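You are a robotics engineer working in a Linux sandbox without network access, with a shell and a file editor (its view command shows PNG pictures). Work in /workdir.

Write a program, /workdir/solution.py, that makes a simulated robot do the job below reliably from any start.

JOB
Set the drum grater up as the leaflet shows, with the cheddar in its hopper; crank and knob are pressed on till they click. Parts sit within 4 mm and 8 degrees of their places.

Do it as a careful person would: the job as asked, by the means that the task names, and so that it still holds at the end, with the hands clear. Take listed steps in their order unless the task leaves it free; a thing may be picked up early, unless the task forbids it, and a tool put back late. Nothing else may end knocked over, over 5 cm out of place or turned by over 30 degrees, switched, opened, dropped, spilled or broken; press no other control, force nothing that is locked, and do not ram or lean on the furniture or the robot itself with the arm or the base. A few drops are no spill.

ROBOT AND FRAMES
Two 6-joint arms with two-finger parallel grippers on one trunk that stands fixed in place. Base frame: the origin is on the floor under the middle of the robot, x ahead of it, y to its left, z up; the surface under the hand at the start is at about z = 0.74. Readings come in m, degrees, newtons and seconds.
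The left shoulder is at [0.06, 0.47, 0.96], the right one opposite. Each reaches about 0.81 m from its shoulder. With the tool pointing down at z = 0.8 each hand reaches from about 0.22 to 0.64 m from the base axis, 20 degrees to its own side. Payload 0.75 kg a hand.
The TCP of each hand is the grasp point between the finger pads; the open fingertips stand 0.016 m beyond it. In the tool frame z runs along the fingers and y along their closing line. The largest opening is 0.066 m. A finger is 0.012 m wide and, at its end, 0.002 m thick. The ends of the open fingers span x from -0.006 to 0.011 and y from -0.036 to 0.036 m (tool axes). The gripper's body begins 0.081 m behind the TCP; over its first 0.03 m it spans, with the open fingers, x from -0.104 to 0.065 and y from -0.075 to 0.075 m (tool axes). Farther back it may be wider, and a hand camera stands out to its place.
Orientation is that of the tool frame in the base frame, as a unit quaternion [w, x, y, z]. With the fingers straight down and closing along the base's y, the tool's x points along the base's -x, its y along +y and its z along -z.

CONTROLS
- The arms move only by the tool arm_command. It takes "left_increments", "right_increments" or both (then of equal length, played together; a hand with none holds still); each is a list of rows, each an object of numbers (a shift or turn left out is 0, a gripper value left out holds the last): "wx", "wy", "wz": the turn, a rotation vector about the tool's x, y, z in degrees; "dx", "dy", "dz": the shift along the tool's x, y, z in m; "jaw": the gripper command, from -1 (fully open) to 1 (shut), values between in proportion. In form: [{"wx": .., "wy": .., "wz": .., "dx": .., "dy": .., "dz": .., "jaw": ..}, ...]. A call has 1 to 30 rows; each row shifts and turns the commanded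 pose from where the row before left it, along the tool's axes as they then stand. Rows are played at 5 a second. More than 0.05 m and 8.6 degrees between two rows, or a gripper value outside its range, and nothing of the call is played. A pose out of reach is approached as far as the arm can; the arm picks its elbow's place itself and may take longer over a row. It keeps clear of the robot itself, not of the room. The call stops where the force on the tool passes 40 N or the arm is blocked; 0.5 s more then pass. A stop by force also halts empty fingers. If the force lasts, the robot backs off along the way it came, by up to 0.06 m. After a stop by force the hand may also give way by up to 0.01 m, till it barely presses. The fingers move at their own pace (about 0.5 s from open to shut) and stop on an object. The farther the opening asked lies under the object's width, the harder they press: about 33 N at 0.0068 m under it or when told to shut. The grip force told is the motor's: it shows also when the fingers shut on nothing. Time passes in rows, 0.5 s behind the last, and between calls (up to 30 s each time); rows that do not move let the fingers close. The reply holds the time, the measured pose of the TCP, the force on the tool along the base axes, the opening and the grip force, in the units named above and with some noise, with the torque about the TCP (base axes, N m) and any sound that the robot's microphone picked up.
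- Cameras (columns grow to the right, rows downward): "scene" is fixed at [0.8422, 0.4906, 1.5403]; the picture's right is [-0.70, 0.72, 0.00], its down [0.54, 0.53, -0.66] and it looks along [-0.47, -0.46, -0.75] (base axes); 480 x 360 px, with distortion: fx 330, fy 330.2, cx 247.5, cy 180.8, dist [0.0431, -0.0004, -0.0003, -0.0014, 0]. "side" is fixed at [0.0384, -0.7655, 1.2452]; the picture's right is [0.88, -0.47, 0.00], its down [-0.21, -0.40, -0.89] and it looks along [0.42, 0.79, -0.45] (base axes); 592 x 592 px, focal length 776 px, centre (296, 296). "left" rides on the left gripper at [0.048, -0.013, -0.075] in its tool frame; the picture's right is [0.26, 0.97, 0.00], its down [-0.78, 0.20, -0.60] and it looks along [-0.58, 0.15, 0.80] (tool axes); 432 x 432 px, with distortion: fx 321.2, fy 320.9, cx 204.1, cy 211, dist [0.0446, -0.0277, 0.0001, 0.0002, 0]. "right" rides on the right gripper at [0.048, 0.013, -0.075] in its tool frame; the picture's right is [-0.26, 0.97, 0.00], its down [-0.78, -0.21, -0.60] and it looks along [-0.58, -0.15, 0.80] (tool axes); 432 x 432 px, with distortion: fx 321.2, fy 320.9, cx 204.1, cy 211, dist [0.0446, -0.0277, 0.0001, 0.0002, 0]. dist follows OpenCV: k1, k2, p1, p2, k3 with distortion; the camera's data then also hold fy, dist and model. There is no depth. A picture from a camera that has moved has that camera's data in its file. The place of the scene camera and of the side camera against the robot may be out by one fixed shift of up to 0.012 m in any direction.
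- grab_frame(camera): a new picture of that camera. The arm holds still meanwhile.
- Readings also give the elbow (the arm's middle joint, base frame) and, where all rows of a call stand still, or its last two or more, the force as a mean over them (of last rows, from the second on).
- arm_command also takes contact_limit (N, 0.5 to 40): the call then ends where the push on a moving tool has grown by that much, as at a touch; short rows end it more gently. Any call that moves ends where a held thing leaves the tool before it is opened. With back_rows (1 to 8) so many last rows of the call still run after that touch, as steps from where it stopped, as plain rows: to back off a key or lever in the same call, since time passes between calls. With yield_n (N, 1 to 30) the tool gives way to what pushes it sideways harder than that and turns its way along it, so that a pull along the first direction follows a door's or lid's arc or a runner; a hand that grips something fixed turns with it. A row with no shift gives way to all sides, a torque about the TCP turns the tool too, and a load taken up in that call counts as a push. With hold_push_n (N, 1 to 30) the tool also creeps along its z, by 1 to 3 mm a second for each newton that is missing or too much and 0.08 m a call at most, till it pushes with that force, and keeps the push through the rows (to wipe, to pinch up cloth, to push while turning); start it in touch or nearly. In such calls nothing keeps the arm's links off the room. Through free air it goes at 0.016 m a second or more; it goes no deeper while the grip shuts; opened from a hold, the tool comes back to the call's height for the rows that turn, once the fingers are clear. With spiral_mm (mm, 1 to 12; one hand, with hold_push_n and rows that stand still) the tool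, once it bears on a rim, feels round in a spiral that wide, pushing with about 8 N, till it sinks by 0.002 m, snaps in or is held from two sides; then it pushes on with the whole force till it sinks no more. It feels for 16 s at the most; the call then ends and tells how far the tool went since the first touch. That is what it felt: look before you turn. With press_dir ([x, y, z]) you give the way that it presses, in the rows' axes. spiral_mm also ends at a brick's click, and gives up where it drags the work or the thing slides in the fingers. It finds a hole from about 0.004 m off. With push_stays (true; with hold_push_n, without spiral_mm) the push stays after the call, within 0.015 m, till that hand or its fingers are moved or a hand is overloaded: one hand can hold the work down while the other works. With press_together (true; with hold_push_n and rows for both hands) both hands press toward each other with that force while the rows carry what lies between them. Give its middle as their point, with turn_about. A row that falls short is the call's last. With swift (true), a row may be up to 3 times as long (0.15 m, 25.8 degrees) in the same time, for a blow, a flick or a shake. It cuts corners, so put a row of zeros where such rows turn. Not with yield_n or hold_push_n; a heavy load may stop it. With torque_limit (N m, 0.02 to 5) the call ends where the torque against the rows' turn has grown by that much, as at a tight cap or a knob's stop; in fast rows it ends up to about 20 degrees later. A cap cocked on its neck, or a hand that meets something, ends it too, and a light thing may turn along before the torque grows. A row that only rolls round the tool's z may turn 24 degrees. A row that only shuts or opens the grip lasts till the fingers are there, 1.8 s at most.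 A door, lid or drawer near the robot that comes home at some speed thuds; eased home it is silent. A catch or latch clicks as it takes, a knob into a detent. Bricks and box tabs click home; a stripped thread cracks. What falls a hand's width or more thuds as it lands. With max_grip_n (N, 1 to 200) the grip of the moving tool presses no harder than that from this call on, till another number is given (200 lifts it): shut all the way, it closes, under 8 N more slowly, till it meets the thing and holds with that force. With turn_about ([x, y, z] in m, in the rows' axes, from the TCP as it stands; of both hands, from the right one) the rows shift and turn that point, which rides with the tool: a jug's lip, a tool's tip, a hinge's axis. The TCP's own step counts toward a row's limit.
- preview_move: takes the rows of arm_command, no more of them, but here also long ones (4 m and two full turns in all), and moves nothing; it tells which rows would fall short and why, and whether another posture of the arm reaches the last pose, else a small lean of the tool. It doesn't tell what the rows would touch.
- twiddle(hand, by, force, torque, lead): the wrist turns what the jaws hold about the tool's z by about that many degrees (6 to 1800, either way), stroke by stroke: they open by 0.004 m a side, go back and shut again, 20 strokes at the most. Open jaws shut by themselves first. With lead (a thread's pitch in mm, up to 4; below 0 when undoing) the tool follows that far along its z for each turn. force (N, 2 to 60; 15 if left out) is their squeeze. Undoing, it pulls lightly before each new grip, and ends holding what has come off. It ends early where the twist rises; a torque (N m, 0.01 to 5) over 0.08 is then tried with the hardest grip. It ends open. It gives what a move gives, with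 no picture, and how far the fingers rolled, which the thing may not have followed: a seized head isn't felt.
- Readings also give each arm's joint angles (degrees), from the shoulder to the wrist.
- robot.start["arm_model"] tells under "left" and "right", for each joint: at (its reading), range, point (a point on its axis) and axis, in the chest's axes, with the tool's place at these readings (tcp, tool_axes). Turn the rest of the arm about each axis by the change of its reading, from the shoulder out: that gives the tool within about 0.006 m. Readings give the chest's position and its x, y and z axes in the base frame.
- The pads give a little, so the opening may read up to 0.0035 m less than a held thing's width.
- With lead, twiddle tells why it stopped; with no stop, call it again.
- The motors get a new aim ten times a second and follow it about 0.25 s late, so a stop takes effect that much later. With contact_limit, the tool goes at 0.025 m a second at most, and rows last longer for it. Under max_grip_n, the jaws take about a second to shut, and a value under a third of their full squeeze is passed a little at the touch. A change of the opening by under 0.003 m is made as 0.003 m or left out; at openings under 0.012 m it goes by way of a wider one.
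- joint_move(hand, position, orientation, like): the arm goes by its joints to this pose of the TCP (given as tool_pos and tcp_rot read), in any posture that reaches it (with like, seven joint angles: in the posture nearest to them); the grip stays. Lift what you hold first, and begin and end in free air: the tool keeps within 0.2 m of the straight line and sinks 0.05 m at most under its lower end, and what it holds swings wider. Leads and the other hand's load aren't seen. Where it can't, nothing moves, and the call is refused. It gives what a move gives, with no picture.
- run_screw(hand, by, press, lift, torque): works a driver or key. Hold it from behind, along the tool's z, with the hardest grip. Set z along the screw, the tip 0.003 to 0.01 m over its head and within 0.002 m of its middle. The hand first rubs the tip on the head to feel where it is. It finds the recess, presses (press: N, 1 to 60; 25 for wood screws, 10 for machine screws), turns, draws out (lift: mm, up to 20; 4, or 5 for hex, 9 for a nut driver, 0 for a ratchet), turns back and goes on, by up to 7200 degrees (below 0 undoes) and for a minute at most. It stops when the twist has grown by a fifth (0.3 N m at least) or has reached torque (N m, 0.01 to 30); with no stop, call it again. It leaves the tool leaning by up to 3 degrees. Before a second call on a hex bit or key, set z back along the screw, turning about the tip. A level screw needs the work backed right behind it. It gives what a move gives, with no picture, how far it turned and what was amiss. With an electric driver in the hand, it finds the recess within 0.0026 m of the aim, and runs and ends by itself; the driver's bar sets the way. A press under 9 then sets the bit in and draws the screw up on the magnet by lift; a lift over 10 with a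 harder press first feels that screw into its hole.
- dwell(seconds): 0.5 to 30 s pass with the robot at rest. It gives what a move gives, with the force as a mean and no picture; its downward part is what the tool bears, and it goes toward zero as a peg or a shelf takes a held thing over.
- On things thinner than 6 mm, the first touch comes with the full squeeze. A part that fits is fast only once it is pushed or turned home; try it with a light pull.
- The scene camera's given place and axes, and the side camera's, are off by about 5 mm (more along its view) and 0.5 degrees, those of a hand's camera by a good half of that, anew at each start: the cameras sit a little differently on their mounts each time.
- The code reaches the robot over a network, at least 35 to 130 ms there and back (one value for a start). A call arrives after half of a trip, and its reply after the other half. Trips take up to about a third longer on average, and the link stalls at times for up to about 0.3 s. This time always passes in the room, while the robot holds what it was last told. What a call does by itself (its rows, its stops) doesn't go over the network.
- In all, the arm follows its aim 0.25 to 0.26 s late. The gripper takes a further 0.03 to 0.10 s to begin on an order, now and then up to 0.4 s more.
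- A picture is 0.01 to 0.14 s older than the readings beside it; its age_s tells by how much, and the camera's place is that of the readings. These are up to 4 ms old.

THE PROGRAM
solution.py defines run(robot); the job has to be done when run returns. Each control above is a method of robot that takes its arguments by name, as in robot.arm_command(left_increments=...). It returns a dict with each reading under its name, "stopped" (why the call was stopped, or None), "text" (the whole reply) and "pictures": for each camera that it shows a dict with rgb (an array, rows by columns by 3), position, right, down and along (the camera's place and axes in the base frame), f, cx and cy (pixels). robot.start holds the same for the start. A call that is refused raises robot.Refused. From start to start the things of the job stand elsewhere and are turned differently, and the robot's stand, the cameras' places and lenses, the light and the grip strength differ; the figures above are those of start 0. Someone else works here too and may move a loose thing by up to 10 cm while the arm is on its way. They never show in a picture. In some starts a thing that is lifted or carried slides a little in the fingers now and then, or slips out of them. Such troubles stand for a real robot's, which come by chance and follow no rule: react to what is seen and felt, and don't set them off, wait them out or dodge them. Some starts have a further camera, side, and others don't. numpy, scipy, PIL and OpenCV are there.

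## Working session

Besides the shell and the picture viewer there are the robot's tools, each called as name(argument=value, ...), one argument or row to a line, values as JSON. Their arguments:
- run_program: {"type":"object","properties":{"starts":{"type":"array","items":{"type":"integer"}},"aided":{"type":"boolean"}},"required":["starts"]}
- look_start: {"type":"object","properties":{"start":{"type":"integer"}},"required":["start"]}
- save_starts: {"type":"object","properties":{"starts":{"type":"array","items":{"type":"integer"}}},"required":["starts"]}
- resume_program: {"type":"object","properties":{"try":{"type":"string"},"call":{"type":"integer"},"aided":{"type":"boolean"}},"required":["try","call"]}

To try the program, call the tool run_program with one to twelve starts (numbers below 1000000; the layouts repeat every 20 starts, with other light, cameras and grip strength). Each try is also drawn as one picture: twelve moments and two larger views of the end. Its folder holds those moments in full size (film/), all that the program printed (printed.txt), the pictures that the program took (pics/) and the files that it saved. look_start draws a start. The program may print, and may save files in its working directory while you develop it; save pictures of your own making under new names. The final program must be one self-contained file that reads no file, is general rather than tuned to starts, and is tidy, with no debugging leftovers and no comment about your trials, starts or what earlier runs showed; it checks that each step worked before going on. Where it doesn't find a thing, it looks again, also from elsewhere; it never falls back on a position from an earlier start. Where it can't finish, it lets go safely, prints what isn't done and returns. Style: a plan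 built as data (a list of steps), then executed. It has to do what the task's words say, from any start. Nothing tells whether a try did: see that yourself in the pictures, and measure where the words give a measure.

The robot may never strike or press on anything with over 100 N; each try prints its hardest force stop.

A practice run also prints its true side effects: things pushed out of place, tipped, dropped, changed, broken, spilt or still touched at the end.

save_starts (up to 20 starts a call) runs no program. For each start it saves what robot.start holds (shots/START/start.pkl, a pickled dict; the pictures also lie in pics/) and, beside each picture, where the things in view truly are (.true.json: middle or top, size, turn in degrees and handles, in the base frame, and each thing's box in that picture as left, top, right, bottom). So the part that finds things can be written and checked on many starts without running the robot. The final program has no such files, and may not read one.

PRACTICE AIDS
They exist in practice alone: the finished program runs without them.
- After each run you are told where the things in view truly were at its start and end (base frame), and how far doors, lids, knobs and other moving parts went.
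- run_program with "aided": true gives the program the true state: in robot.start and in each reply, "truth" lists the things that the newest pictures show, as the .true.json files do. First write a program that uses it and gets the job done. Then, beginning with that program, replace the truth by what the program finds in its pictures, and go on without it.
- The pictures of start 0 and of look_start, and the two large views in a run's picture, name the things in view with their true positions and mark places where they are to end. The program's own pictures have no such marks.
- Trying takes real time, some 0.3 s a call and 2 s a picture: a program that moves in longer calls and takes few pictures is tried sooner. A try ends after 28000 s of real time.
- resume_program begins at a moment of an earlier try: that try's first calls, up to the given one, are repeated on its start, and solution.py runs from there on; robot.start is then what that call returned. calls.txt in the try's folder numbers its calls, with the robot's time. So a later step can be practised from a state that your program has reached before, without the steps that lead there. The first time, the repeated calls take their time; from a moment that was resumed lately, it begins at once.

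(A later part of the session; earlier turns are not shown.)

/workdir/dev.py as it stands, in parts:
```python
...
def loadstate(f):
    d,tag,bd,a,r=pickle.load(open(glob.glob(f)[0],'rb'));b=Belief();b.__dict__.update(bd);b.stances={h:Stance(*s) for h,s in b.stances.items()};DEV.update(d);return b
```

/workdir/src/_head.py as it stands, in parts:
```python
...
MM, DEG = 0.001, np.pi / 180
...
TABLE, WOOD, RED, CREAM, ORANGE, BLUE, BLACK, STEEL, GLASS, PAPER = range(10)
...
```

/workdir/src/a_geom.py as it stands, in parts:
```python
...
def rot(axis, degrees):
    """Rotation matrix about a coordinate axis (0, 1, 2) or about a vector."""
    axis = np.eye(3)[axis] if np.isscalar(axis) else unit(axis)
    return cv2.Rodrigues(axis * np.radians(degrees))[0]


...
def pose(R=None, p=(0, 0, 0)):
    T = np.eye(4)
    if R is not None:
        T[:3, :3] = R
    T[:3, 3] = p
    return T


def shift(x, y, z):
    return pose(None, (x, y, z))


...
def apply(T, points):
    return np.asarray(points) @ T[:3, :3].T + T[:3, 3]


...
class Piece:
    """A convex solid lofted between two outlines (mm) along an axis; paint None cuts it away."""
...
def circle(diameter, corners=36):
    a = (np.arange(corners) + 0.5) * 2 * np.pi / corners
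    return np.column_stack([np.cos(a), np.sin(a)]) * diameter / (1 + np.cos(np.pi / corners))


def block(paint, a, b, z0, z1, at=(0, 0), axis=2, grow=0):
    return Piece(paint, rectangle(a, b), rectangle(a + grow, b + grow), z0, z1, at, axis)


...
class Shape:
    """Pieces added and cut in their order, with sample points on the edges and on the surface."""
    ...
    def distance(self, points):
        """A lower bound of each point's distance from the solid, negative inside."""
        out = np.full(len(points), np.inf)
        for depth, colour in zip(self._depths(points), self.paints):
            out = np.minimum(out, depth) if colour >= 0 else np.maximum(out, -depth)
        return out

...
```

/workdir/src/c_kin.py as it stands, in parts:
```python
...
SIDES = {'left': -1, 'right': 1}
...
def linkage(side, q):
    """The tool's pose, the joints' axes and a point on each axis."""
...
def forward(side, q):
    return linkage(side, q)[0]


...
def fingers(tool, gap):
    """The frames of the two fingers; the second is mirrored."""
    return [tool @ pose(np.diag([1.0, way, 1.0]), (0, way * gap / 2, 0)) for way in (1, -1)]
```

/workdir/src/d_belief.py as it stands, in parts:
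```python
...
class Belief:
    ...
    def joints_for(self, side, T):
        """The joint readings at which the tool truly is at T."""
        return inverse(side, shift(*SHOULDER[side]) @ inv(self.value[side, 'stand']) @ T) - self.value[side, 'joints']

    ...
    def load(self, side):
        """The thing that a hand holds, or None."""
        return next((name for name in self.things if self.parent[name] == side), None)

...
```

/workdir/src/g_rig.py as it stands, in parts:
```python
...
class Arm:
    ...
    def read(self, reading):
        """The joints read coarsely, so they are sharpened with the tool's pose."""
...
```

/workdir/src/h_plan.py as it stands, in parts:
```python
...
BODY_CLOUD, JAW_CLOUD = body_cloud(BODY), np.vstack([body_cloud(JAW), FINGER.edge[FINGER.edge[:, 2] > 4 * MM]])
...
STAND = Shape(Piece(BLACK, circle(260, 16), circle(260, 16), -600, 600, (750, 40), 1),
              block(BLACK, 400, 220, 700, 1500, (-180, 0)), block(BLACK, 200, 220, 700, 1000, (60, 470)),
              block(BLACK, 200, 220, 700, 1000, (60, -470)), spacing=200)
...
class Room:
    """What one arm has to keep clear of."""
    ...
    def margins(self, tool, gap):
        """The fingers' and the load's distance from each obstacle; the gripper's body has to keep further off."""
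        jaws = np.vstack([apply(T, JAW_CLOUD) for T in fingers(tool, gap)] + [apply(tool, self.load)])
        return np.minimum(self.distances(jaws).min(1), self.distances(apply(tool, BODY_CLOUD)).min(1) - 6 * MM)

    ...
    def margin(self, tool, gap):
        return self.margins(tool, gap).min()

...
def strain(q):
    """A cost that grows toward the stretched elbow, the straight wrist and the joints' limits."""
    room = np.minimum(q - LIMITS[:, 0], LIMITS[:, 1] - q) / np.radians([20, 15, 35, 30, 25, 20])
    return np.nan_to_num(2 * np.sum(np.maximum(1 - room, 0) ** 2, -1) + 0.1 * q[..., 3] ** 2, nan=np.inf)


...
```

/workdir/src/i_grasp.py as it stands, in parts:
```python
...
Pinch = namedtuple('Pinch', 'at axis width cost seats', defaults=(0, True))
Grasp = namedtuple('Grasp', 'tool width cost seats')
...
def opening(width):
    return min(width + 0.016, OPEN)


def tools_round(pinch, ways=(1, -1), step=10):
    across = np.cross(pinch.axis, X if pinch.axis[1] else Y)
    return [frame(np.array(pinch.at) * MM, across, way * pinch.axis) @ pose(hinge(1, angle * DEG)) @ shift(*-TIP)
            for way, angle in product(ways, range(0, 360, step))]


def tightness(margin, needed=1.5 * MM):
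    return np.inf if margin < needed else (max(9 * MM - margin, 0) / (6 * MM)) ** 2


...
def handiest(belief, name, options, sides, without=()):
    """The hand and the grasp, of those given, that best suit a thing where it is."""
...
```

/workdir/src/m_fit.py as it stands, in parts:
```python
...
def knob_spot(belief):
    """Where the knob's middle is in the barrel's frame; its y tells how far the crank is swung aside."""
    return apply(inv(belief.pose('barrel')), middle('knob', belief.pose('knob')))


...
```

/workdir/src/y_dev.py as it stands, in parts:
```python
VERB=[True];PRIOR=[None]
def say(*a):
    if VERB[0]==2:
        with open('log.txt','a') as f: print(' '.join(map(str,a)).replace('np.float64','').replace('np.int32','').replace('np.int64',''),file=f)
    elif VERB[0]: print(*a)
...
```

View /workdir/start0/pics/000_scene.png

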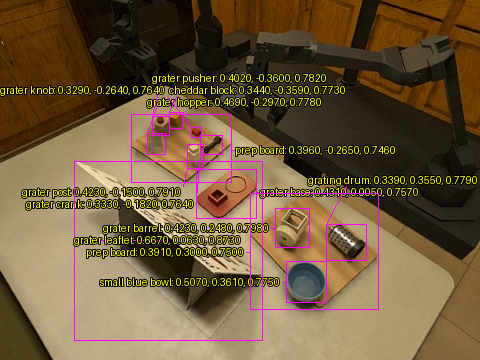

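```bash
cd /workdir && cat > t50.py <<'E'
from dev import *
import matplotlib
E
python3 t50.py 2>&1 | tail -1; cat > t50.py <<'E'
from dev import *
ok=[];bad=[]
for f in glob.glob('runs/03[0-8]_start*/log.pk')+glob.glob('runs/02[0-9]_start*/log.pk')+glob.glob('runs/019_start*/log.pk'):
    fh=open(f,'rb')
    while True:
        try:e=pickle.load(fh)
        except EOFError:break
        if e[0]=='sent':
            h=e[2]
            if 'out of reach' not in e[-1]['text']:
                for q in list(e[3])[::2]:
                    T,_,o=linkage(h,q)
                    if np.linalg.norm(o[3][:2])<0.26: ok.append(np.r_[o[3],T[:3,3],o[2],SIDES[h],q])
            elif 'body' in e[-1]['text']:
                q=e[6];T,_,o=linkage(h,q);bad.append(np.r_[o[3],T[:3,3],o[2],SIDES[h],q])
                print(f,e[1],[l for l in e[-1]['text'].split('\n') if 'body' in l][0][58:],len(e[3]))
                if e[1] in (315,317,524):
                    for q in e[3]: print('    ',linkage(h,q)[2][3].round(3).tolist(),forward(h,q)[:3,3].round(3).tolist())
ok=np.array(ok);bad=np.array(bad);pickle.dump((ok,bad),open('b2.pkl','wb'))
im=np.full((700,1400,3),255,np.uint8)
for P,c,s in ((ok,(0,150,0),1),(bad,(0,0,255),4)):
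    for p in P:
        cv2.circle(im,(int(np.hypot(p[0],p[1])*2500),int((1.4-p[2])*1150)),s,c,-1)
        if p[2]<1.0: cv2.circle(im,(int(1050+p[1]*1300),int(600-p[0]*1300)),s,c,-1)
cv2.imwrite('v/a.png',im)
E
python3 t50.py
```

```text
ModuleNotFoundError: No module named 'matplotlib'
runs/038_start56/log.pk 315  row 19 (row 19: the arm would meet the robot's body; short by 0.016 m and 4.0 degrees) 24
     [0.381, -0.126, 1.067] [0.399, -0.06, 0.88]
     [0.369, -0.12, 1.072] [0.39, -0.063, 0.882]
     [0.353, -0.113, 1.078] [0.38, -0.067, 0.886]
     [0.337, -0.107, 1.084] [0.371, -0.071, 0.891]
     [0.32, -0.102, 1.09] [0.364, -0.075, 0.897]
     [0.304, -0.097, 1.096] [0.357, -0.079, 0.904]
     [0.287, -0.094, 1.101] [0.352, -0.083, 0.913]
     [0.27, -0.091, 1.107] [0.347, -0.087, 0.922]
     [0.253, -0.089, 1.112] [0.343, -0.09, 0.934]
     [0.237, -0.087, 1.117] [0.34, -0.092, 0.946]
     [0.22, -0.087, 1.122] [0.337, -0.093, 0.96]
     [0.203, -0.087, 1.127] [0.333, -0.093, 0.976]
     [0.186, -0.088, 1.132] [0.329, -0.093, 0.993]
     [0.181, -0.077, 1.1] [0.332, -0.084, 0.969]
     [0.178, -0.07, 1.071] [0.336, -0.075, 0.949]
     [0.173, -0.064, 1.042] [0.338, -0.066, 0.928]
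     [0.169, -0.061, 1.013] [0.338, -0.057, 0.907]
     [0.164, -0.059, 0.985] [0.336, -0.049, 0.885]
     [0.159, -0.059, 0.958] [0.333, -0.041, 0.862]
     [0.172, -0.049, 0.939] [0.346, -0.03, 0.844]
     [0.176, -0.046, 0.928] [0.351, -0.026, 0.833]
     [0.176, -0.046, 0.928] [0.351, -0.026, 0.833]
     [0.176, -0.046, 0.928] [0.351, -0.026, 0.833]
     [0.175, -0.046, 0.935] [0.35, -0.027, 0.841]
runs/038_start56/log.pk 317  row 3 (row 3: the arm would meet the robot's body; short by 0.01 m and 1.0 degrees) 9
     [0.154, -0.064, 0.995] [0.328, -0.049, 0.899]
     [0.139, -0.072, 1.004] [0.314, -0.057, 0.907]
     [0.153, -0.059, 0.973] [0.327, -0.044, 0.876]
     [0.164, -0.052, 0.953] [0.338, -0.035, 0.857]
     [0.172, -0.048, 0.937] [0.347, -0.029, 0.841]
     [0.176, -0.046, 0.928] [0.351, -0.026, 0.833]
     [0.176, -0.046, 0.928] [0.351, -0.026, 0.833]
     [0.176, -0.046, 0.928] [0.351, -0.026, 0.833]
     [0.175, -0.046, 0.935] [0.35, -0.027, 0.841]
runs/038_start56/log.pk 319  row 1 (row 1: the arm would meet the robot's body; short by 0.011 m and 0.0 degrees) 7
runs/038_start56/log.pk 321  row 1 (row 1: the arm would meet the robot's body; short by 0.01 m and 1.0 degrees) 7
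runs/038_start56/log.pk 323  row 4 (row 4: the arm would meet the robot's body; short by 0.01 m and 1.0 degrees) 10
runs/038_start56/log.pk 325  row 1 (row 1: the arm would meet the robot's body; short by 0.004 m and 1.0 degrees) 8
runs/028_start11/log.pk 524  row 13 (row 13: the arm would meet the robot's body; short by 0.004 m and 6.0 degrees) 28
     [0.136, -0.101, 1.068] [0.27, -0.079, 0.921]
     [0.147, -0.104, 1.063] [0.273, -0.093, 0.908]
     [0.162, -0.108, 1.057] [0.274, -0.111, 0.892]
     [0.176, -0.113, 1.051] [0.272, -0.127, 0.877]
     [0.19, -0.119, 1.045] [0.269, -0.143, 0.863]
     [0.204, -0.126, 1.039] [0.264, -0.156, 0.851]
     [0.218, -0.133, 1.033] [0.257, -0.168, 0.841]
     [0.232, -0.141, 1.027] [0.249, -0.177, 0.832]
     [0.245, -0.15, 1.021] [0.241, -0.184, 0.825]
     [0.258, -0.159, 1.015] [0.233, -0.189, 0.819]
     [0.271, -0.169, 1.009] [0.225, -0.19, 0.816]
     [0.282, -0.18, 1.003] [0.219, -0.19, 0.814]
     [0.296, -0.192, 0.994] [0.216, -0.188, 0.811]
     [0.309, -0.204, 0.985] [0.216, -0.184, 0.809]
     [0.322, -0.217, 0.975] [0.219, -0.179, 0.808]
     [0.333, -0.23, 0.966] [0.224, -0.174, 0.809]
     [0.343, -0.244, 0.957] [0.232, -0.168, 0.81]
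     [0.353, -0.258, 0.949] [0.243, -0.163, 0.811]
     [0.361, -0.273, 0.94] [0.257, -0.159, 0.813]
     [0.368, -0.287, 0.932] [0.273, -0.156, 0.815]
     [0.374, -0.302, 0.924] [0.291, -0.155, 0.817]
     [0.38, -0.316, 0.916] [0.31, -0.156, 0.819]
     [0.384, -0.33, 0.909] [0.331, -0.159, 0.82]
     [0.387, -0.342, 0.903] [0.348, -0.164, 0.821]
     [0.388, -0.347, 0.9] [0.357, -0.166, 0.821]
     [0.388, -0.347, 0.9] [0.357, -0.166, 0.821]
     [0.388, -0.347, 0.9] [0.357, -0.166, 0.821]
     [0.391, -0.345, 0.907] [0.361, -0.164, 0.828]
runs/019_start15/log.pk 268  row 18 (row 18: the arm would meet the robot's body; short by 0.003 m and 1.0 degrees) 21
runs/019_start15/log.pk 272  row 3 (row 3: the arm would meet the robot's body; short by 0.003 m and 1.0 degrees) 8
runs/019_start15/log.pk 275  row 3 (row 3: the arm would meet the robot's body; short by 0.007 m and 3.0 degrees) 8
```

View /workdir/v/a.png

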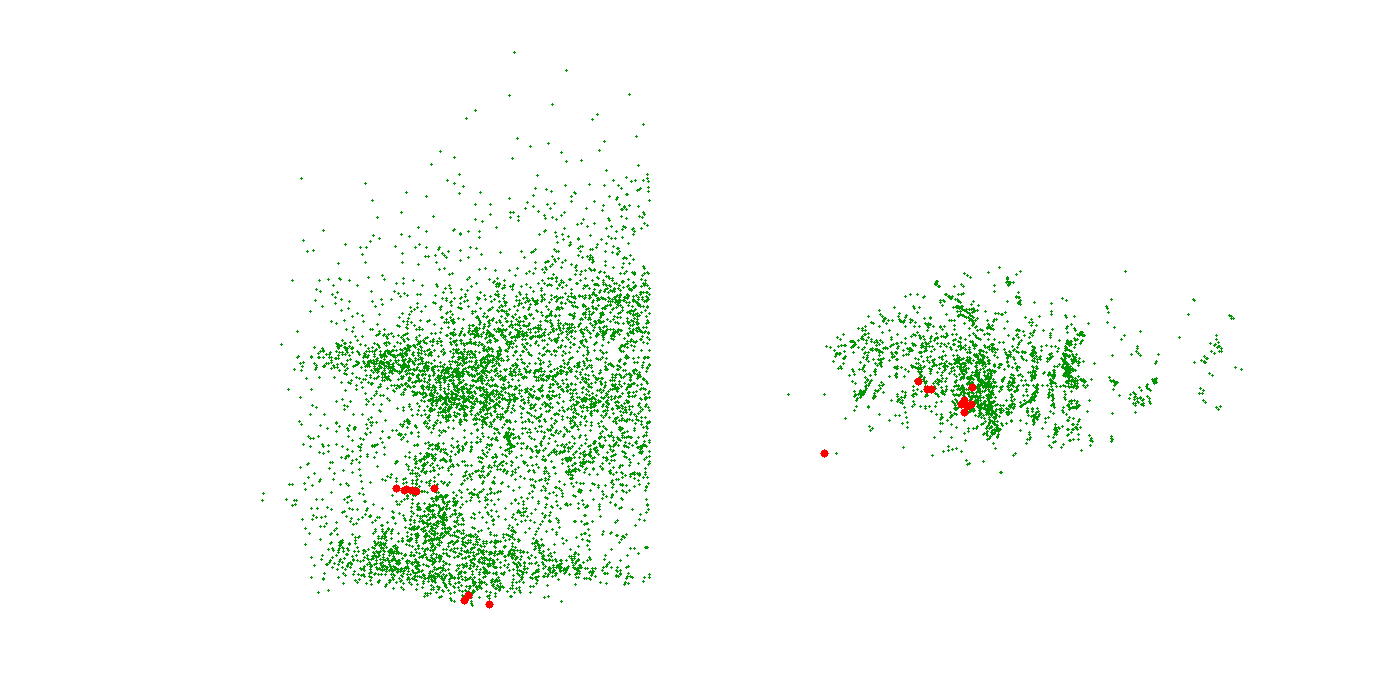

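```bash
cd /workdir && cat > t50.py <<'E'
from dev import *
import re
ok=[]
def m(h,q):
    T=forward(h,q);P=apply(T,BODY_CLOUD);d=STAND.distance(P);J=np.vstack([apply(U,JAW_CLOUD) for U in fingers(T,0.066)]);e=STAND.distance(J)
    return (d.min(),*P[d.argmin()],*BODY_CLOUD[d.argmin()]) if d.min()<e.min() else (e.min(),*J[e.argmin()],0,0,0)
for f in glob.glob('runs/03[0-8]_start*/log.pk')+glob.glob('runs/028_start11/log.pk')+glob.glob('runs/019_start15/log.pk'):
    fh=open(f,'rb')
    while True:
        try:e=pickle.load(fh)
        except EOFError:break
        if e[0]=='sent':
            h=e[2]
            if 'out of reach' not in e[-1]['text']:
                qs=[q for q in e[3] if np.linalg.norm(forward(h,q)[:2,3])<0.4 and forward(h,q)[2,3]<0.95]
                if qs: ok.append((min(m(h,q) for q in qs[::2]),f.split('/')[1],e[1]))
            elif 'body' in e[-1]['text']:
                k=int(re.search(r'\(row (\d+)',e[-1]['text'])[1])-1
                print(f,e[1],k,[round(m(h,q)[0]*1000) for q in e[3]],np.round(m(h,e[3][k]),3).tolist())
ok.sort()
for o in ok[:25]: print(np.round(o[0],3).tolist(),o[1:])
E
python3 t50.py; sed -n '/^class Piece/,/^class Shape/p' src/a_geom.py | head -70
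```

```text
runs/038_start56/log.pk 315 18 [192, 195, 185, 176, 171, 168, 168, 168, 165, 158, 147, 131, 116, 112, 100, 78, 54, 34, 13, 9, 9, 9, 9, 11] [0.013, 0.143, -0.036, 0.847, -0.104, -0.023, -0.158]
runs/038_start56/log.pk 317 2 [36, 34, 20, 14, 8, 9, 9, 9, 11] [0.02, 0.14, -0.076, 0.861, -0.104, 0.023, -0.158]
runs/038_start56/log.pk 319 0 [18, 13, 8, 9, 9, 9, 11] [0.018, 0.137, -0.029, 0.861, -0.104, -0.023, -0.158]
runs/038_start56/log.pk 321 0 [20, 14, 9, 9, 9, 9, 11] [0.02, 0.141, -0.029, 0.86, -0.104, -0.023, -0.158]
runs/038_start56/log.pk 323 3 [32, 34, 33, 21, 15, 9, 9, 9, 9, 11] [0.021, 0.143, -0.08, 0.859, -0.104, 0.023, -0.158]
runs/038_start56/log.pk 325 0 [23, 19, 14, 8, 9, 9, 9, 11] [0.023, 0.142, -0.077, 0.863, -0.104, 0.023, -0.158]
runs/028_start11/log.pk 524 12 [68, 76, 73, 70, 66, 61, 56, 52, 46, 36, 29, 23, 21, 22, 25, 32, 41, 53, 67, 83, 101, 115, 122, 130, 135, 135, 135, 138] [0.021, 0.177, -0.183, 0.81, 0.0, 0.0, 0.0]
runs/019_start15/log.pk 268 17 [142, 139, 134, 145, 156, 153, 152, 161, 166, 167, 167, 129, 102, 76, 60, 28, 3, -9, -9, -9, -3] [-0.009, 0.117, -0.134, 0.842, 0.034, 0.032, -0.225]
runs/019_start15/log.pk 272 2 [6, 3, -1, -4, -5, -5, -5, -1] [-0.001, 0.121, -0.12, 0.85, 0.034, 0.032, -0.225]
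runs/019_start15/log.pk 275 2 [10, 5, -1, -5, -8, -8, -8, -2] [-0.001, 0.121, -0.13, 0.85, 0.034, 0.032, -0.225]
[-0.013, 0.109, 0.043, 0.845, 0.034, 0.032, -0.225] ('031_start26', 344)
[0.001, 0.093, -0.084, 0.869, 0.034, -0.032, -0.225] ('032_start37', 296)
[0.002, 0.158, 0.033, 0.805, -0.104, -0.023, -0.158] ('038_start56', 114)
[0.003, 0.122, -0.119, 0.855, 0.034, 0.032, -0.225] ('019_start15', 273)
[0.003, 0.122, -0.129, 0.855, 0.034, 0.032, -0.225] ('019_start15', 276)
[0.005, 0.115, -0.082, 0.864, 0.034, -0.032, -0.225] ('032_start37', 298)
[0.006, 0.106, -0.082, 0.869, 0.034, -0.032, -0.225] ('031_start24', 550)
[0.007, 0.159, -0.02, 0.818, -0.104, -0.023, -0.158] ('038_start56', 327)
[0.008, 0.161, 0.034, 0.816, -0.104, -0.023, -0.158] ('038_start56', 117)
[0.008, 0.118, -0.082, 0.865, 0.034, -0.032, -0.225] ('032_start37', 299)
[0.008, 0.111, -0.081, 0.869, 0.034, -0.032, -0.225] ('031_start24', 552)
[0.009, 0.108, -0.022, 0.871, 0.034, 0.032, -0.225] ('031_start28', 323)
[0.01, 0.096, -0.071, 0.877, 0.034, -0.032, -0.225] ('038_start57', 295)
[0.01, 0.16, -0.022, 0.824, -0.104, -0.023, -0.158] ('038_start56', 334)
[0.011, 0.107, -0.045, 0.873, 0.034, 0.032, -0.225] ('037_start52', 340)
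[0.011, 0.102, -0.044, 0.876, 0.034, -0.032, -0.225] ('030_start19', 342)
[0.011, 0.117, -0.074, 0.87, 0.034, -0.032, -0.225] ('038_start57', 297)
[0.011, 0.105, -0.046, 0.875, 0.034, 0.032, -0.225] ('037_start52', 338)
[0.011, 0.116, -0.083, 0.87, 0.034, -0.032, -0.219] ('031_start25', 332)
[0.012, 0.12, -0.073, 0.869, 0.034, -0.032, -0.225] ('038_start57', 298)
[0.012, 0.095, -0.08, 0.879, 0.034, -0.032, -0.225] ('032_start37', 302)
[0.012, 0.166, -0.017, 0.815, -0.104, -0.023, -0.158] ('038_start56', 329)
[0.013, 0.124, -0.118, 0.866, 0.034, 0.032, -0.225] ('019_start15', 274)
[0.013, 0.12, -0.082, 0.87, 0.034, 0.032, -0.225] ('030_start4', 353)
[0.013, 0.108, -0.083, 0.875, 0.034, -0.032, -0.225] ('031_start24', 556)
class Piece:
    """A convex solid lofted between two outlines (mm) along an axis; paint None cuts it away."""

    def __init__(self, paint, low, high, z0, z1, at=(0, 0), axis=2, soft=False):
        def lift(outline, z):
            flat = np.column_stack([outline + at, np.full(len(outline), z)])
            return np.roll(flat, (axis + 1) % 3, axis=1) * MM

        self.paint, self.soft = paint, soft
        self.low, self.high = lift(low, z0), lift(high, z1)
        self.sides = unit(np.cross(np.roll(self.low, -1, 0) - self.low, self.high - self.low))
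        up = np.eye(3)[axis]
        self.normals = np.vstack([self.sides, -up, up])
        self.offsets = np.r_[(self.sides * self.low).sum(1), -z0 * MM, z1 * MM]


def rectangle(a, b):
    return np.array([[a, b], [-a, b], [-a, -b], [a, -b]]) / 2


def circle(diameter, corners=36):
    a = (np.arange(corners) + 0.5) * 2 * np.pi / corners
    return np.column_stack([np.cos(a), np.sin(a)]) * diameter / (1 + np.cos(np.pi / corners))


def block(paint, a, b, z0, z1, at=(0, 0), axis=2, grow=0):
    return Piece(paint, rectangle(a, b), rectangle(a + grow, b + grow), z0, z1, at, axis)


def disc(paint, diameter, z0, z1, at=(0, 0), axis=2, grow=0, soft=False):
    corners = 36 if diameter > 30 else 20
    return Piece(paint, circle(diameter, corners), circle(diameter + grow, corners), z0, z1, at, axis, soft)


def plate(paint, a, b, radius, z0, z1):
    """A slab with round corners and soft edges, which show only in its outline."""
    middles = np.repeat(rectangle(a - 2 * radius, b - 2 * radius), 5, axis=0)
    angles = np.radians(np.repeat(np.arange(4) * 90, 5) + np.tile(np.linspace(0, 90, 5), 4))
    outline = middles + radius * np.column_stack([np.cos(angles), np.sin(angles)])
    return Piece(paint, outline, outline, z0, z1, soft=True)


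def wedge(paint, low, high):
    """A solid between two rectangles, each given as x0, x1, y0, y1, z."""
    ends = [np.array([[x1, y1], [x0, y1], [x0, y0], [x1, y0]], float) for x0, x1, y0, y1, _ in (low, high)]
    return Piece(paint, *ends, low[4], high[4])


class Shape:
```

```bash
cd /workdir && cat > t50.py <<'E'
from dev import *
import re
VERB[0]=0
def stand(d): return Shape(Piece(BLACK, circle(d, 16), circle(d, 16), -600, 600, (750, 40), 1),
              block(BLACK, 400, 220, 700, 1500, (-180, 0)), block(BLACK, 200, 220, 700, 1000, (60, 470)),
              block(BLACK, 200, 220, 700, 1000, (60, -470)), spacing=200)
S=[stand(d) for d in (260,284,308)]
for d in sorted(glob.glob('runs/03[1278]_start*')):
    L=open(d+'/log.txt').read().split('\n')
    k=[i for i,l in enumerate(L) if l.startswith('VISE')]
    if not k: continue
    c=[int(re.search(r'call (\d+)',l)[1]) for l in L[:k[0]] if l.startswith('== state knob')][-1]
    belief=loadstate(f'{d}/state_{c:03d}.pk');name='knob'
    width = max(belief.value[name][2, 3], 0.012) + 0.033
    options = [Grasp(tool, width - closer * MM, lower / 4 + closer / 8, True)
               for lower, closer in product((0, 2, 4), (3, 6, 9))
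               for tool in tools_round(Pinch((31 + lower, 0, width / 2 / MM), Z, width / MM), step=4)]
    out=[]
    for STAND in S:
        try:
            side,g=handiest(belief,'crank',options,['right'],[name,'left']);T=belief.pose('crank')@g.tool
            r=Room(belief,'right',('crank',name,'left'))
            out.append(f'{T[:3,2]} x{T[2,0]:.1f} c{g.cost:.2f} m{min(r.margin(T@shift(0,0,-b),opening(g.width)) for b in (0,.02,.045))*1000:.0f}')
        except Trouble: out.append('none')
    print(d[5:],belief.pose('base')[:2,3],*out,sep=' | ',flush=True)
E
python3 t50.py
```

```text
031_start22 | [0.39 0.02] | [ 0.92 -0.09 -0.38] x-0.9 c0.38 m2 | [ 0.92 -0.09 -0.38] x-0.9 c0.38 m2 | [ 0.92 -0.09 -0.38] x-0.9 c0.38 m2
031_start24 | [0.4  0.02] | [ 0.93 -0.09 -0.36] x-0.9 c0.75 m5 | [ 0.93 -0.09 -0.36] x-0.9 c0.75 m5 | [ 0.93 -0.09 -0.36] x-0.9 c0.75 m5
031_start25 | [0.39 0.03] | [ 0.93 -0.08 -0.36] x-0.9 c0.75 m5 | [ 0.93 -0.08 -0.36] x-0.9 c0.75 m5 | [ 0.93 -0.08 -0.36] x-0.9 c0.75 m5
031_start26 | [0.39 0.04] | [ 0.92 -0.04 -0.4 ] x-0.9 c0.38 m3 | [ 0.92 -0.04 -0.4 ] x-0.9 c0.38 m3 | [ 0.92 -0.04 -0.4 ] x-0.9 c0.38 m3
031_start27 | [0.39 0.14] | [ 0.88  0.08 -0.46] x-0.9 c0.38 m2 | [ 0.88  0.08 -0.46] x-0.9 c0.38 m2 | [ 0.88  0.08 -0.46] x-0.9 c0.38 m2
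031_start28 | [0.39 0.03] | [ 0.93 -0.08 -0.36] x-0.9 c0.75 m5 | [ 0.93 -0.08 -0.36] x-0.9 c0.75 m5 | [ 0.93 -0.08 -0.36] x-0.9 c0.75 m5
031_start31 | [0.39 0.03] | [ 0.91 -0.05 -0.4 ] x-0.9 c0.75 m4 | [ 0.91 -0.05 -0.4 ] x-0.9 c0.75 m4 | [ 0.91 -0.05 -0.4 ] x-0.9 c0.75 m4
031_start35 | [0.39 0.03] | [ 0.91 -0.03 -0.42] x-0.9 c1.12 m4 | [ 0.91 -0.03 -0.42] x-0.9 c1.12 m4 | [ 0.91 -0.03 -0.42] x-0.9 c1.12 m4
032_start29 | [ 0.39 -0.03] | [ 0.91  0.03 -0.41] x-0.9 c0.38 m3 | [ 0.91  0.03 -0.41] x-0.9 c0.38 m3 | [ 0.91  0.03 -0.41] x-0.9 c0.38 m3
032_start30 | [0.39 0.13] | [ 0.9   0.03 -0.44] x-0.9 c0.38 m2 | [ 0.9   0.03 -0.44] x-0.9 c0.38 m2 | [ 0.9   0.03 -0.44] x-0.9 c0.38 m2
032_start32 | [0.39 0.03] | [ 0.92 -0.01 -0.38] x-0.9 c0.75 m5 | [ 0.92 -0.01 -0.38] x-0.9 c0.75 m5 | [ 0.92 -0.01 -0.38] x-0.9 c0.75 m5
032_start33 | [0.39 0.08] | [ 0.86 -0.03 -0.5 ] x-0.9 c0.38 m3 | [ 0.86 -0.03 -0.5 ] x-0.9 c0.38 m3 | [ 0.86 -0.03 -0.5 ] x-0.9 c0.38 m3
032_start34 | [0.39 0.08] | [ 0.92 -0.06 -0.39] x-0.9 c0.38 m2 | [ 0.92 -0.06 -0.39] x-0.9 c0.38 m2 | [ 0.92 -0.06 -0.39] x-0.9 c0.38 m2
032_start36 | [0.38 0.07] | [ 0.92  0.03 -0.38] x-0.9 c0.75 m4 | [ 0.92  0.03 -0.38] x-0.9 c0.75 m4 | [ 0.92  0.03 -0.38] x-0.9 c0.75 m4
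032_start37 | [0.39 0.03] | [ 0.93 -0.05 -0.35] x-0.9 c0.75 m4 | [ 0.93 -0.05 -0.35] x-0.9 c0.75 m4 | [ 0.93 -0.05 -0.35] x-0.9 c0.75 m4
032_start44 | [0.39 0.02] | [ 0.92 -0.13 -0.37] x-0.9 c0.75 m4 | [ 0.92 -0.13 -0.37] x-0.9 c0.75 m4 | [ 0.92 -0.13 -0.37] x-0.9 c0.75 m4
037_start46 | [0.39 0.04] | [ 0.88 -0.13 -0.46] x-0.9 c0.38 m2 | [ 0.88 -0.13 -0.46] x-0.9 c0.38 m2 | [ 0.88 -0.13 -0.46] x-0.9 c0.38 m2
037_start47 | [0.38 0.14] | [ 0.87  0.06 -0.49] x-0.9 c0.38 m3 | [ 0.87  0.06 -0.49] x-0.9 c0.38 m3 | [ 0.87  0.06 -0.49] x-0.9 c0.38 m3
037_start48 | [0.39 0.03] | [ 0.91 -0.11 -0.41] x-0.9 c0.38 m3 | [ 0.91 -0.11 -0.41] x-0.9 c0.38 m3 | [ 0.91 -0.11 -0.41] x-0.9 c0.38 m3
037_start49 | [ 0.39 -0.03] | [ 0.91  0.   -0.41] x-0.9 c0.75 m3 | [ 0.91  0.   -0.41] x-0.9 c0.75 m3 | [ 0.91  0.   -0.41] x-0.9 c0.75 m3
037_start50 | [0.4  0.12] | [ 0.89  0.03 -0.45] x-0.9 c0.38 m2 | [ 0.89  0.03 -0.45] x-0.9 c0.38 m2 | [ 0.89  0.03 -0.45] x-0.9 c0.38 m2
037_start51 | [0.4  0.02] | [ 0.88 -0.1  -0.46] x-0.9 c0.38 m2 | [ 0.88 -0.1  -0.46] x-0.9 c0.38 m2 | [ 0.88 -0.1  -0.46] x-0.9 c0.38 m2
037_start52 | [0.38 0.03] | [ 0.93  0.03 -0.36] x-0.9 c0.75 m5 | [ 0.93  0.03 -0.36] x-0.9 c0.75 m5 | [ 0.93  0.03 -0.36] x-0.9 c0.75 m5
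037_start53 | [0.4  0.08] | [ 0.88 -0.04 -0.48] x-0.9 c0.38 m2 | [ 0.88 -0.04 -0.48] x-0.9 c0.38 m2 | [ 0.88 -0.04 -0.48] x-0.9 c0.38 m2
038_start54 | [0.36 0.07] | [ 0.9   0.03 -0.43] x-0.9 c0.38 m4 | [ 0.9   0.03 -0.43] x-0.9 c0.38 m4 | [ 0.9   0.03 -0.43] x-0.9 c0.38 m4
038_start55 | [0.4  0.03] | [ 0.92 -0.09 -0.39] x-0.9 c0.38 m3 | [ 0.92 -0.09 -0.39] x-0.9 c0.38 m3 | [ 0.92 -0.09 -0.39] x-0.9 c0.38 m3
038_start56 | [0.39 0.07] | [ 0.87  0.05 -0.5 ] x0.9 c0.38 m2 | [ 0.87  0.05 -0.5 ] x0.9 c0.38 m2 | [ 0.87  0.05 -0.5 ] x0.9 c0.38 m2
038_start57 | [0.39 0.03] | [ 0.92 -0.09 -0.38] x-0.9 c0.75 m4 | [ 0.92 -0.09 -0.38] x-0.9 c0.75 m4 | [ 0.92 -0.09 -0.38] x-0.9 c0.75 m4
038_start58 | [0.39 0.09] | [ 0.91 -0.11 -0.41] x-0.9 c1.12 m4 | [ 0.91 -0.11 -0.41] x-0.9 c1.12 m4 | [ 0.91 -0.11 -0.41] x-0.9 c1.12 m4
038_start59 | [0.38 0.07] | [ 0.89  0.   -0.45] x-0.9 c0.38 m2 | [ 0.89  0.   -0.45] x-0.9 c0.38 m2 | [ 0.89  0.   -0.45] x-0.9 c0.38 m2
038_start60 | [0.38 0.03] | [ 0.9   0.03 -0.44] x-0.9 c1.12 m4 | [ 0.9   0.03 -0.44] x-0.9 c1.12 m4 | [ 0.9   0.03 -0.44] x-0.9 c1.12 m4
038_start61 | [0.39 0.04] | [ 0.9  -0.01 -0.44] x-0.9 c1.12 m4 | [ 0.9  -0.01 -0.44] x-0.9 c1.12 m4 | [ 0.9  -0.01 -0.44] x-0.9 c1.12 m4
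```

```bash
cd /workdir && cat > t50.py <<'E'
from dev import *
import re,dev
VERB[0]=0
def stand(d): return Shape(Piece(BLACK, circle(d, 16), circle(d, 16), -600, 600, (750, 40), 1),
              block(BLACK, 400, 220, 700, 1500, (-180, 0)), block(BLACK, 200, 220, 700, 1000, (60, 470)),
              block(BLACK, 200, 220, 700, 1000, (60, -470)), spacing=200)
S=[stand(d) for d in (260,284)]
for d in sorted(glob.glob('runs/03[78]_start*')):
    L=open(d+'/log.txt').read().split('\n')
    k=[i for i,l in enumerate(L) if l.startswith('VISE')]
    if not k: continue
    c=[int(re.search(r'call (\d+)',l)[1]) for l in L[:k[0]] if l.startswith('== state knob')][-1]
    belief=loadstate(f'{d}/state_{c:03d}.pk');name='knob'
    width = max(belief.value[name][2, 3], 0.012) + 0.033
    options = [Grasp(tool, width - closer * MM, lower / 4 + closer / 8, True)
               for lower, closer in product((0, 2, 4), (3, 6, 9))
               for tool in tools_round(Pinch((31 + lower, 0, width / 2 / MM), Z, width / MM), step=4)]
    print(d[5:],belief.pose('base')[:2,3].round(3).tolist(),round(width*1000,1),round(knob_spot(belief)[1]*1000,1))
    for dev.STAND in S:
        r=Room(belief,'right',('crank',name,'left'));names=list(r.solids)+['limb','floor'];res=[]
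        for g in options:
            tools=np.array([belief.pose('crank')@g.tool@shift(0,0,-b) for b in (0,.02,.045)])
            s=strain(belief.joints_for('right',tools)).max()
            if s<np.inf and tools[0,2,2]<0:
                m=np.min([r.margins(T,opening(g.width)) for T in tools],0)
                if m.min()>1.5*MM: res.append((round(s+g.cost+tightness(m.min()),2),round(s,2),g.cost,round(m.min()*1000,1),names[m.argmin()],round(m[names.index('stand')]*1000),tools[0,:3,2].round(2).tolist(),round(tools[0,2,0])))
        res.sort()
        for kind in ((1,-1),(1,1),(-1,-1),(-1,1)):
            rr=[x for x in res if (np.sign(x[6][0]),x[7])==kind]
            if rr: print('    ',len(rr),str(rr[0]).replace('np.float64',''),flush=True)
        print('    --')
E
python3 t50.py
```

```text
037_start46 [0.389, 0.037] 45.0 3.2
     21 ((1.81), (0.19), 0.375, (2.3), 'barrel', 33, [0.88, -0.13, -0.46], -1)
    --
     15 ((1.81), (0.19), 0.375, (2.3), 'barrel', 21, [0.88, -0.13, -0.46], -1)
    --
037_start47 [0.384, 0.138] 45.0 1.2
     30 ((1.65), (0.25), 0.375, (2.9), 'barrel', 34, [0.87, 0.06, -0.49], -1)
     6 ((1.9), (0.2), 0.375, (2.1), 'barrel', 4, [0.83, 0.06, -0.55], 1)
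    --
     21 ((1.65), (0.25), 0.375, (2.9), 'barrel', 34, [0.87, 0.06, -0.49], -1)
    --
037_start48 [0.392, 0.032] 45.8 1.8
     24 ((1.55), (0.2), 0.375, (3.1), 'barrel', 19, [0.91, -0.11, -0.41], -1)
    --
     24 ((1.55), (0.2), 0.375, (3.1), 'barrel', 8, [0.91, -0.11, -0.41], -1)
    --
037_start49 [0.393, -0.029] 46.6 6.3
     27 ((2.02), (0.33), 0.75, (3.2), 'barrel', 28, [0.91, 0.0, -0.41], -1)
    --
     18 ((2.02), (0.33), 0.75, (3.2), 'barrel', 16, [0.91, 0.0, -0.41], -1)
    --
037_start50 [0.398, 0.115] 47.7 8.2
     18 ((2.01), (0.21), 0.375, (1.8), 'barrel', 34, [0.89, 0.03, -0.45], -1)
     6 ((2.31), (0.23), 1.125, (3.1), 'barrel', 3, [0.89, 0.03, -0.45], 1)
    --
     12 ((2.01), (0.21), 0.375, (1.8), 'barrel', 33, [0.89, 0.03, -0.45], -1)
    --
037_start51 [0.401, 0.023] 45.0 7.2
     16 ((2.02), (0.21), 0.375, (1.8), 'barrel', 34, [0.88, -0.1, -0.46], -1)
    --
     12 ((2.02), (0.21), 0.375, (1.8), 'barrel', 30, [0.88, -0.1, -0.46], -1)
    --
037_start52 [0.382, 0.033] 47.4 1.3
     33 ((1.59), (0.28), 0.75, (4.5), 'barrel', 7, [0.93, 0.03, -0.36], -1)
    --
     24 ((1.63), (0.27), 0.375, (3.0), 'barrel', 14, [0.91, 0.03, -0.42], -1)
    --
037_start53 [0.395, 0.082] 45.0 4.9
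     27 ((1.84), (0.18), 0.375, (2.2), 'barrel', 34, [0.88, -0.04, -0.48], -1)
    --
     18 ((1.84), (0.18), 0.375, (2.2), 'barrel', 34, [0.88, -0.04, -0.48], -1)
    --
038_start54 [0.364, 0.072] 45.8 -3.0
     36 ((1.26), (0.24), 0.375, (4.2), 'barrel', 21, [0.9, 0.03, -0.43], -1)
    --
     33 ((1.26), (0.24), 0.375, (4.2), 'barrel', 9, [0.9, 0.03, -0.43], -1)
    --
038_start55 [0.396, 0.033] 45.6 2.8
     23 ((1.75), (0.21), 0.375, (2.5), 'barrel', 17, [0.92, -0.09, -0.39], -1)
    --
     20 ((1.75), (0.21), 0.375, (2.5), 'barrel', 5, [0.92, -0.09, -0.39], -1)
    --
038_start56 [0.393, 0.069] 45.0 4.6
     26 ((1.95), (0.23), 0.375, (2.0), 'barrel', 34, [0.87, 0.05, -0.5], -1)
     9 ((1.92), (0.23), 0.375, (2.1), 'barrel', 3, [0.87, 0.05, -0.5], 1)
    --
     23 ((1.95), (0.23), 0.375, (2.0), 'barrel', 34, [0.87, 0.05, -0.5], -1)
    --
038_start57 [0.395, 0.033] 45.3 -0.4
     35 ((1.57), (0.24), 0.75, (4.4), 'barrel', 12, [0.92, -0.09, -0.38], -1)
    --
     26 ((1.59), (0.2), 0.375, (3.0), 'barrel', 34, [0.86, -0.08, -0.5], -1)
    --
038_start58 [0.391, 0.092] 46.5 7.6
     9 ((2.04), (0.29), 1.125, (4.2), 'barrel', 21, [0.91, -0.11, -0.41], -1)
    --
     9 ((2.04), (0.29), 1.125, (4.2), 'barrel', 9, [0.91, -0.11, -0.41], -1)
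    --
038_start59 [0.378, 0.072] 45.9 7.6
     12 ((2.01), (0.22), 0.375, (1.9), 'barrel', 34, [0.89, 0.0, -0.45], -1)
    --
     12 ((2.01), (0.22), 0.375, (1.9), 'barrel', 25, [0.89, 0.0, -0.45], -1)
    --
038_start60 [0.378, 0.028] 46.7 3.8
     23 ((2.02), (0.23), 0.375, (1.9), 'barrel', 34, [0.86, 0.03, -0.51], -1)
    --
     17 ((2.02), (0.23), 0.375, (1.9), 'barrel', 34, [0.86, 0.03, -0.51], -1)
    --
038_start61 [0.393, 0.035] 45.7 3.9
     23 ((1.96), (0.24), 1.125, (4.4), 'barrel', 34, [0.9, -0.01, -0.44], -1)
    --
     20 ((1.96), (0.24), 1.125, (4.4), 'barrel', 24, [0.9, -0.01, -0.44], -1)
    --
```

```bash
cd /workdir && cat > t50.py <<'E'
from dev import *
import re,dev
VERB[0]=0
def stand(d): return Shape(Piece(BLACK, circle(d, 16), circle(d, 16), -600, 600, (750, 40), 1),
              block(BLACK, 400, 220, 700, 1500, (-180, 0)), block(BLACK, 200, 220, 700, 1000, (60, 470)),
              block(BLACK, 200, 220, 700, 1000, (60, -470)), spacing=200)
dev.STAND=stand(284)
for d in ['runs/038_start58','runs/037_start51','runs/038_start54']:
  L=open(d+'/log.txt').read().split('\n')
  k=[i for i,l in enumerate(L) if l.startswith('VISE')]
  c=[int(re.search(r'call (\d+)',l)[1]) for l in L[:k[0]] if l.startswith('== state knob')][-1]
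  for ang in (-30,-20,-10,0,4,8,12,20,30):
    belief=loadstate(f'{d}/state_{c:03d}.pk');name='knob'
    y0=knob_spot(belief)[1]
    belief.value['drum']=belief.value['drum']@pose(rot(2,ang))
    width = max(belief.value[name][2, 3], 0.012) + 0.033
    options = [Grasp(tool, width - closer * MM, lower / 4 + closer / 8, True)
               for lower, closer in product((0, 2, 4), (3, 6, 9))
               for tool in tools_round(Pinch((31 + lower, 0, width / 2 / MM), Z, width / MM), step=4)]
    print(d[5:],ang,round(knob_spot(belief)[1]*1000,1),end=' ')
    r=Room(belief,'right',('crank',name,'left'));names=list(r.solids)+['limb','floor'];res=[]
    for g in options:
        tools=np.array([belief.pose('crank')@g.tool@shift(0,0,-b) for b in (0,.02,.045)])
        s=strain(belief.joints_for('right',tools)).max()
        if s<np.inf and tools[0,2,2]<0:
            m=np.min([r.margins(T,opening(g.width)) for T in tools],0)
            if m.min()>1.5*MM: res.append((round(s+g.cost+tightness(m.min()),2),round(s,2),g.cost,round(m.min()*1000,1),names[m.argmin()],round(m[names.index('stand')]*1000),tools[0,:3,2].round(2).tolist(),round(tools[0,2,0])))
    res.sort()
    print(len(res),str(res[:1]).replace('np.float64',''),flush=True)
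E
python3 t50.py; grep -h SWING runs/0[23]*/log.txt | wc -l;  for d in runs/02[5-9]_* runs/03[0-8]_*; do grep -m1 -h SWING $d/log.txt 2>/dev/null| awk '{printf "%.0f ", $2}'; done
```

```text
038_start58 -30 -24.3 114 [((0.56), (0.1), 0.375, (7.2), 'barrel', 9, [0.69, -0.09, -0.72], 1)]
038_start58 -20 -14.0 69 [((0.68), (0.14), 0.375, (6.6), 'barrel', 33, [0.8, -0.1, -0.59], -1)]
038_start58 -10 -3.3 33 [((1.26), (0.23), 0.375, (4.1), 'barrel', 13, [0.89, -0.11, -0.44], -1)]
038_start58 0 7.6 9 [((2.04), (0.29), 1.125, (4.2), 'barrel', 9, [0.91, -0.11, -0.41], -1)]
038_start58 4 11.9 2 [((3.44), (0.3), 1.625, (1.6), 'barrel', 9, [0.91, -0.11, -0.41], -1)]
038_start58 8 16.1 0 []
038_start58 12 20.3 0 []
038_start58 20 28.3 0 []
038_start58 30 37.5 0 []
037_start51 -30 -24.8 114 [((0.57), (0.1), 0.375, (7.2), 'drum', 27, [0.65, -0.07, -0.76], 1)]
037_start51 -20 -14.5 75 [((0.73), (0.17), 0.375, (6.4), 'barrel', 34, [0.81, -0.09, -0.58], -1)]
037_start51 -10 -3.7 35 [((1.21), (0.22), 0.375, (4.3), 'barrel', 16, [0.9, -0.11, -0.43], -1)]
037_start51 0 7.2 12 [((2.02), (0.21), 0.375, (1.8), 'barrel', 30, [0.88, -0.1, -0.46], -1)]
037_start51 4 11.5 4 [((2.43), (0.23), 0.75, (1.8), 'barrel', 13, [0.91, -0.11, -0.4], -1)]
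037_start51 8 15.8 0 []
037_start51 12 19.9 0 []
037_start51 20 28.0 0 []
037_start51 30 37.2 15 [((3.42), (1.5), 0.375, (1.5), 'barrel', 34, [-0.33, 0.04, -0.94], 0)]
038_start54 -30 -33.7 138 [((0.52), (0.09), 0.375, (7.6), 'barrel', 13, [0.62, 0.02, -0.79], 1)]
038_start54 -20 -24.1 99 [((0.61), (0.19), 0.375, (7.8), 'barrel', 15, [0.83, 0.03, -0.56], -1)]
038_start54 -10 -13.8 60 [((0.72), (0.2), 0.375, (6.8), 'barrel', 18, [0.85, 0.03, -0.53], -1)]
038_start54 0 -3.0 33 [((1.26), (0.24), 0.375, (4.2), 'barrel', 9, [0.9, 0.03, -0.43], -1)]
038_start54 4 1.3 24 [((1.57), (0.22), 0.375, (3.1), 'barrel', 28, [0.87, 0.03, -0.5], -1)]
038_start54 8 5.7 15 [((1.97), (0.24), 0.75, (3.1), 'barrel', 13, [0.9, 0.03, -0.43], -1)]
038_start54 12 10.0 6 [((2.66), (0.24), 0.875, (1.5), 'barrel', 14, [0.9, 0.03, -0.43], -1)]
038_start54 20 18.5 0 []
038_start54 30 28.7 0 []
86
4 2 3 -3 -3 -1 -7 4 8 7 7 -1 4 2 6 5 2 0 2 5 1 -2 5 2 5 -1 6 4 -0 1 2 -14 6 1 1 6 8 9 1 7 -4 5 5 -0 8 7 3 4 
```

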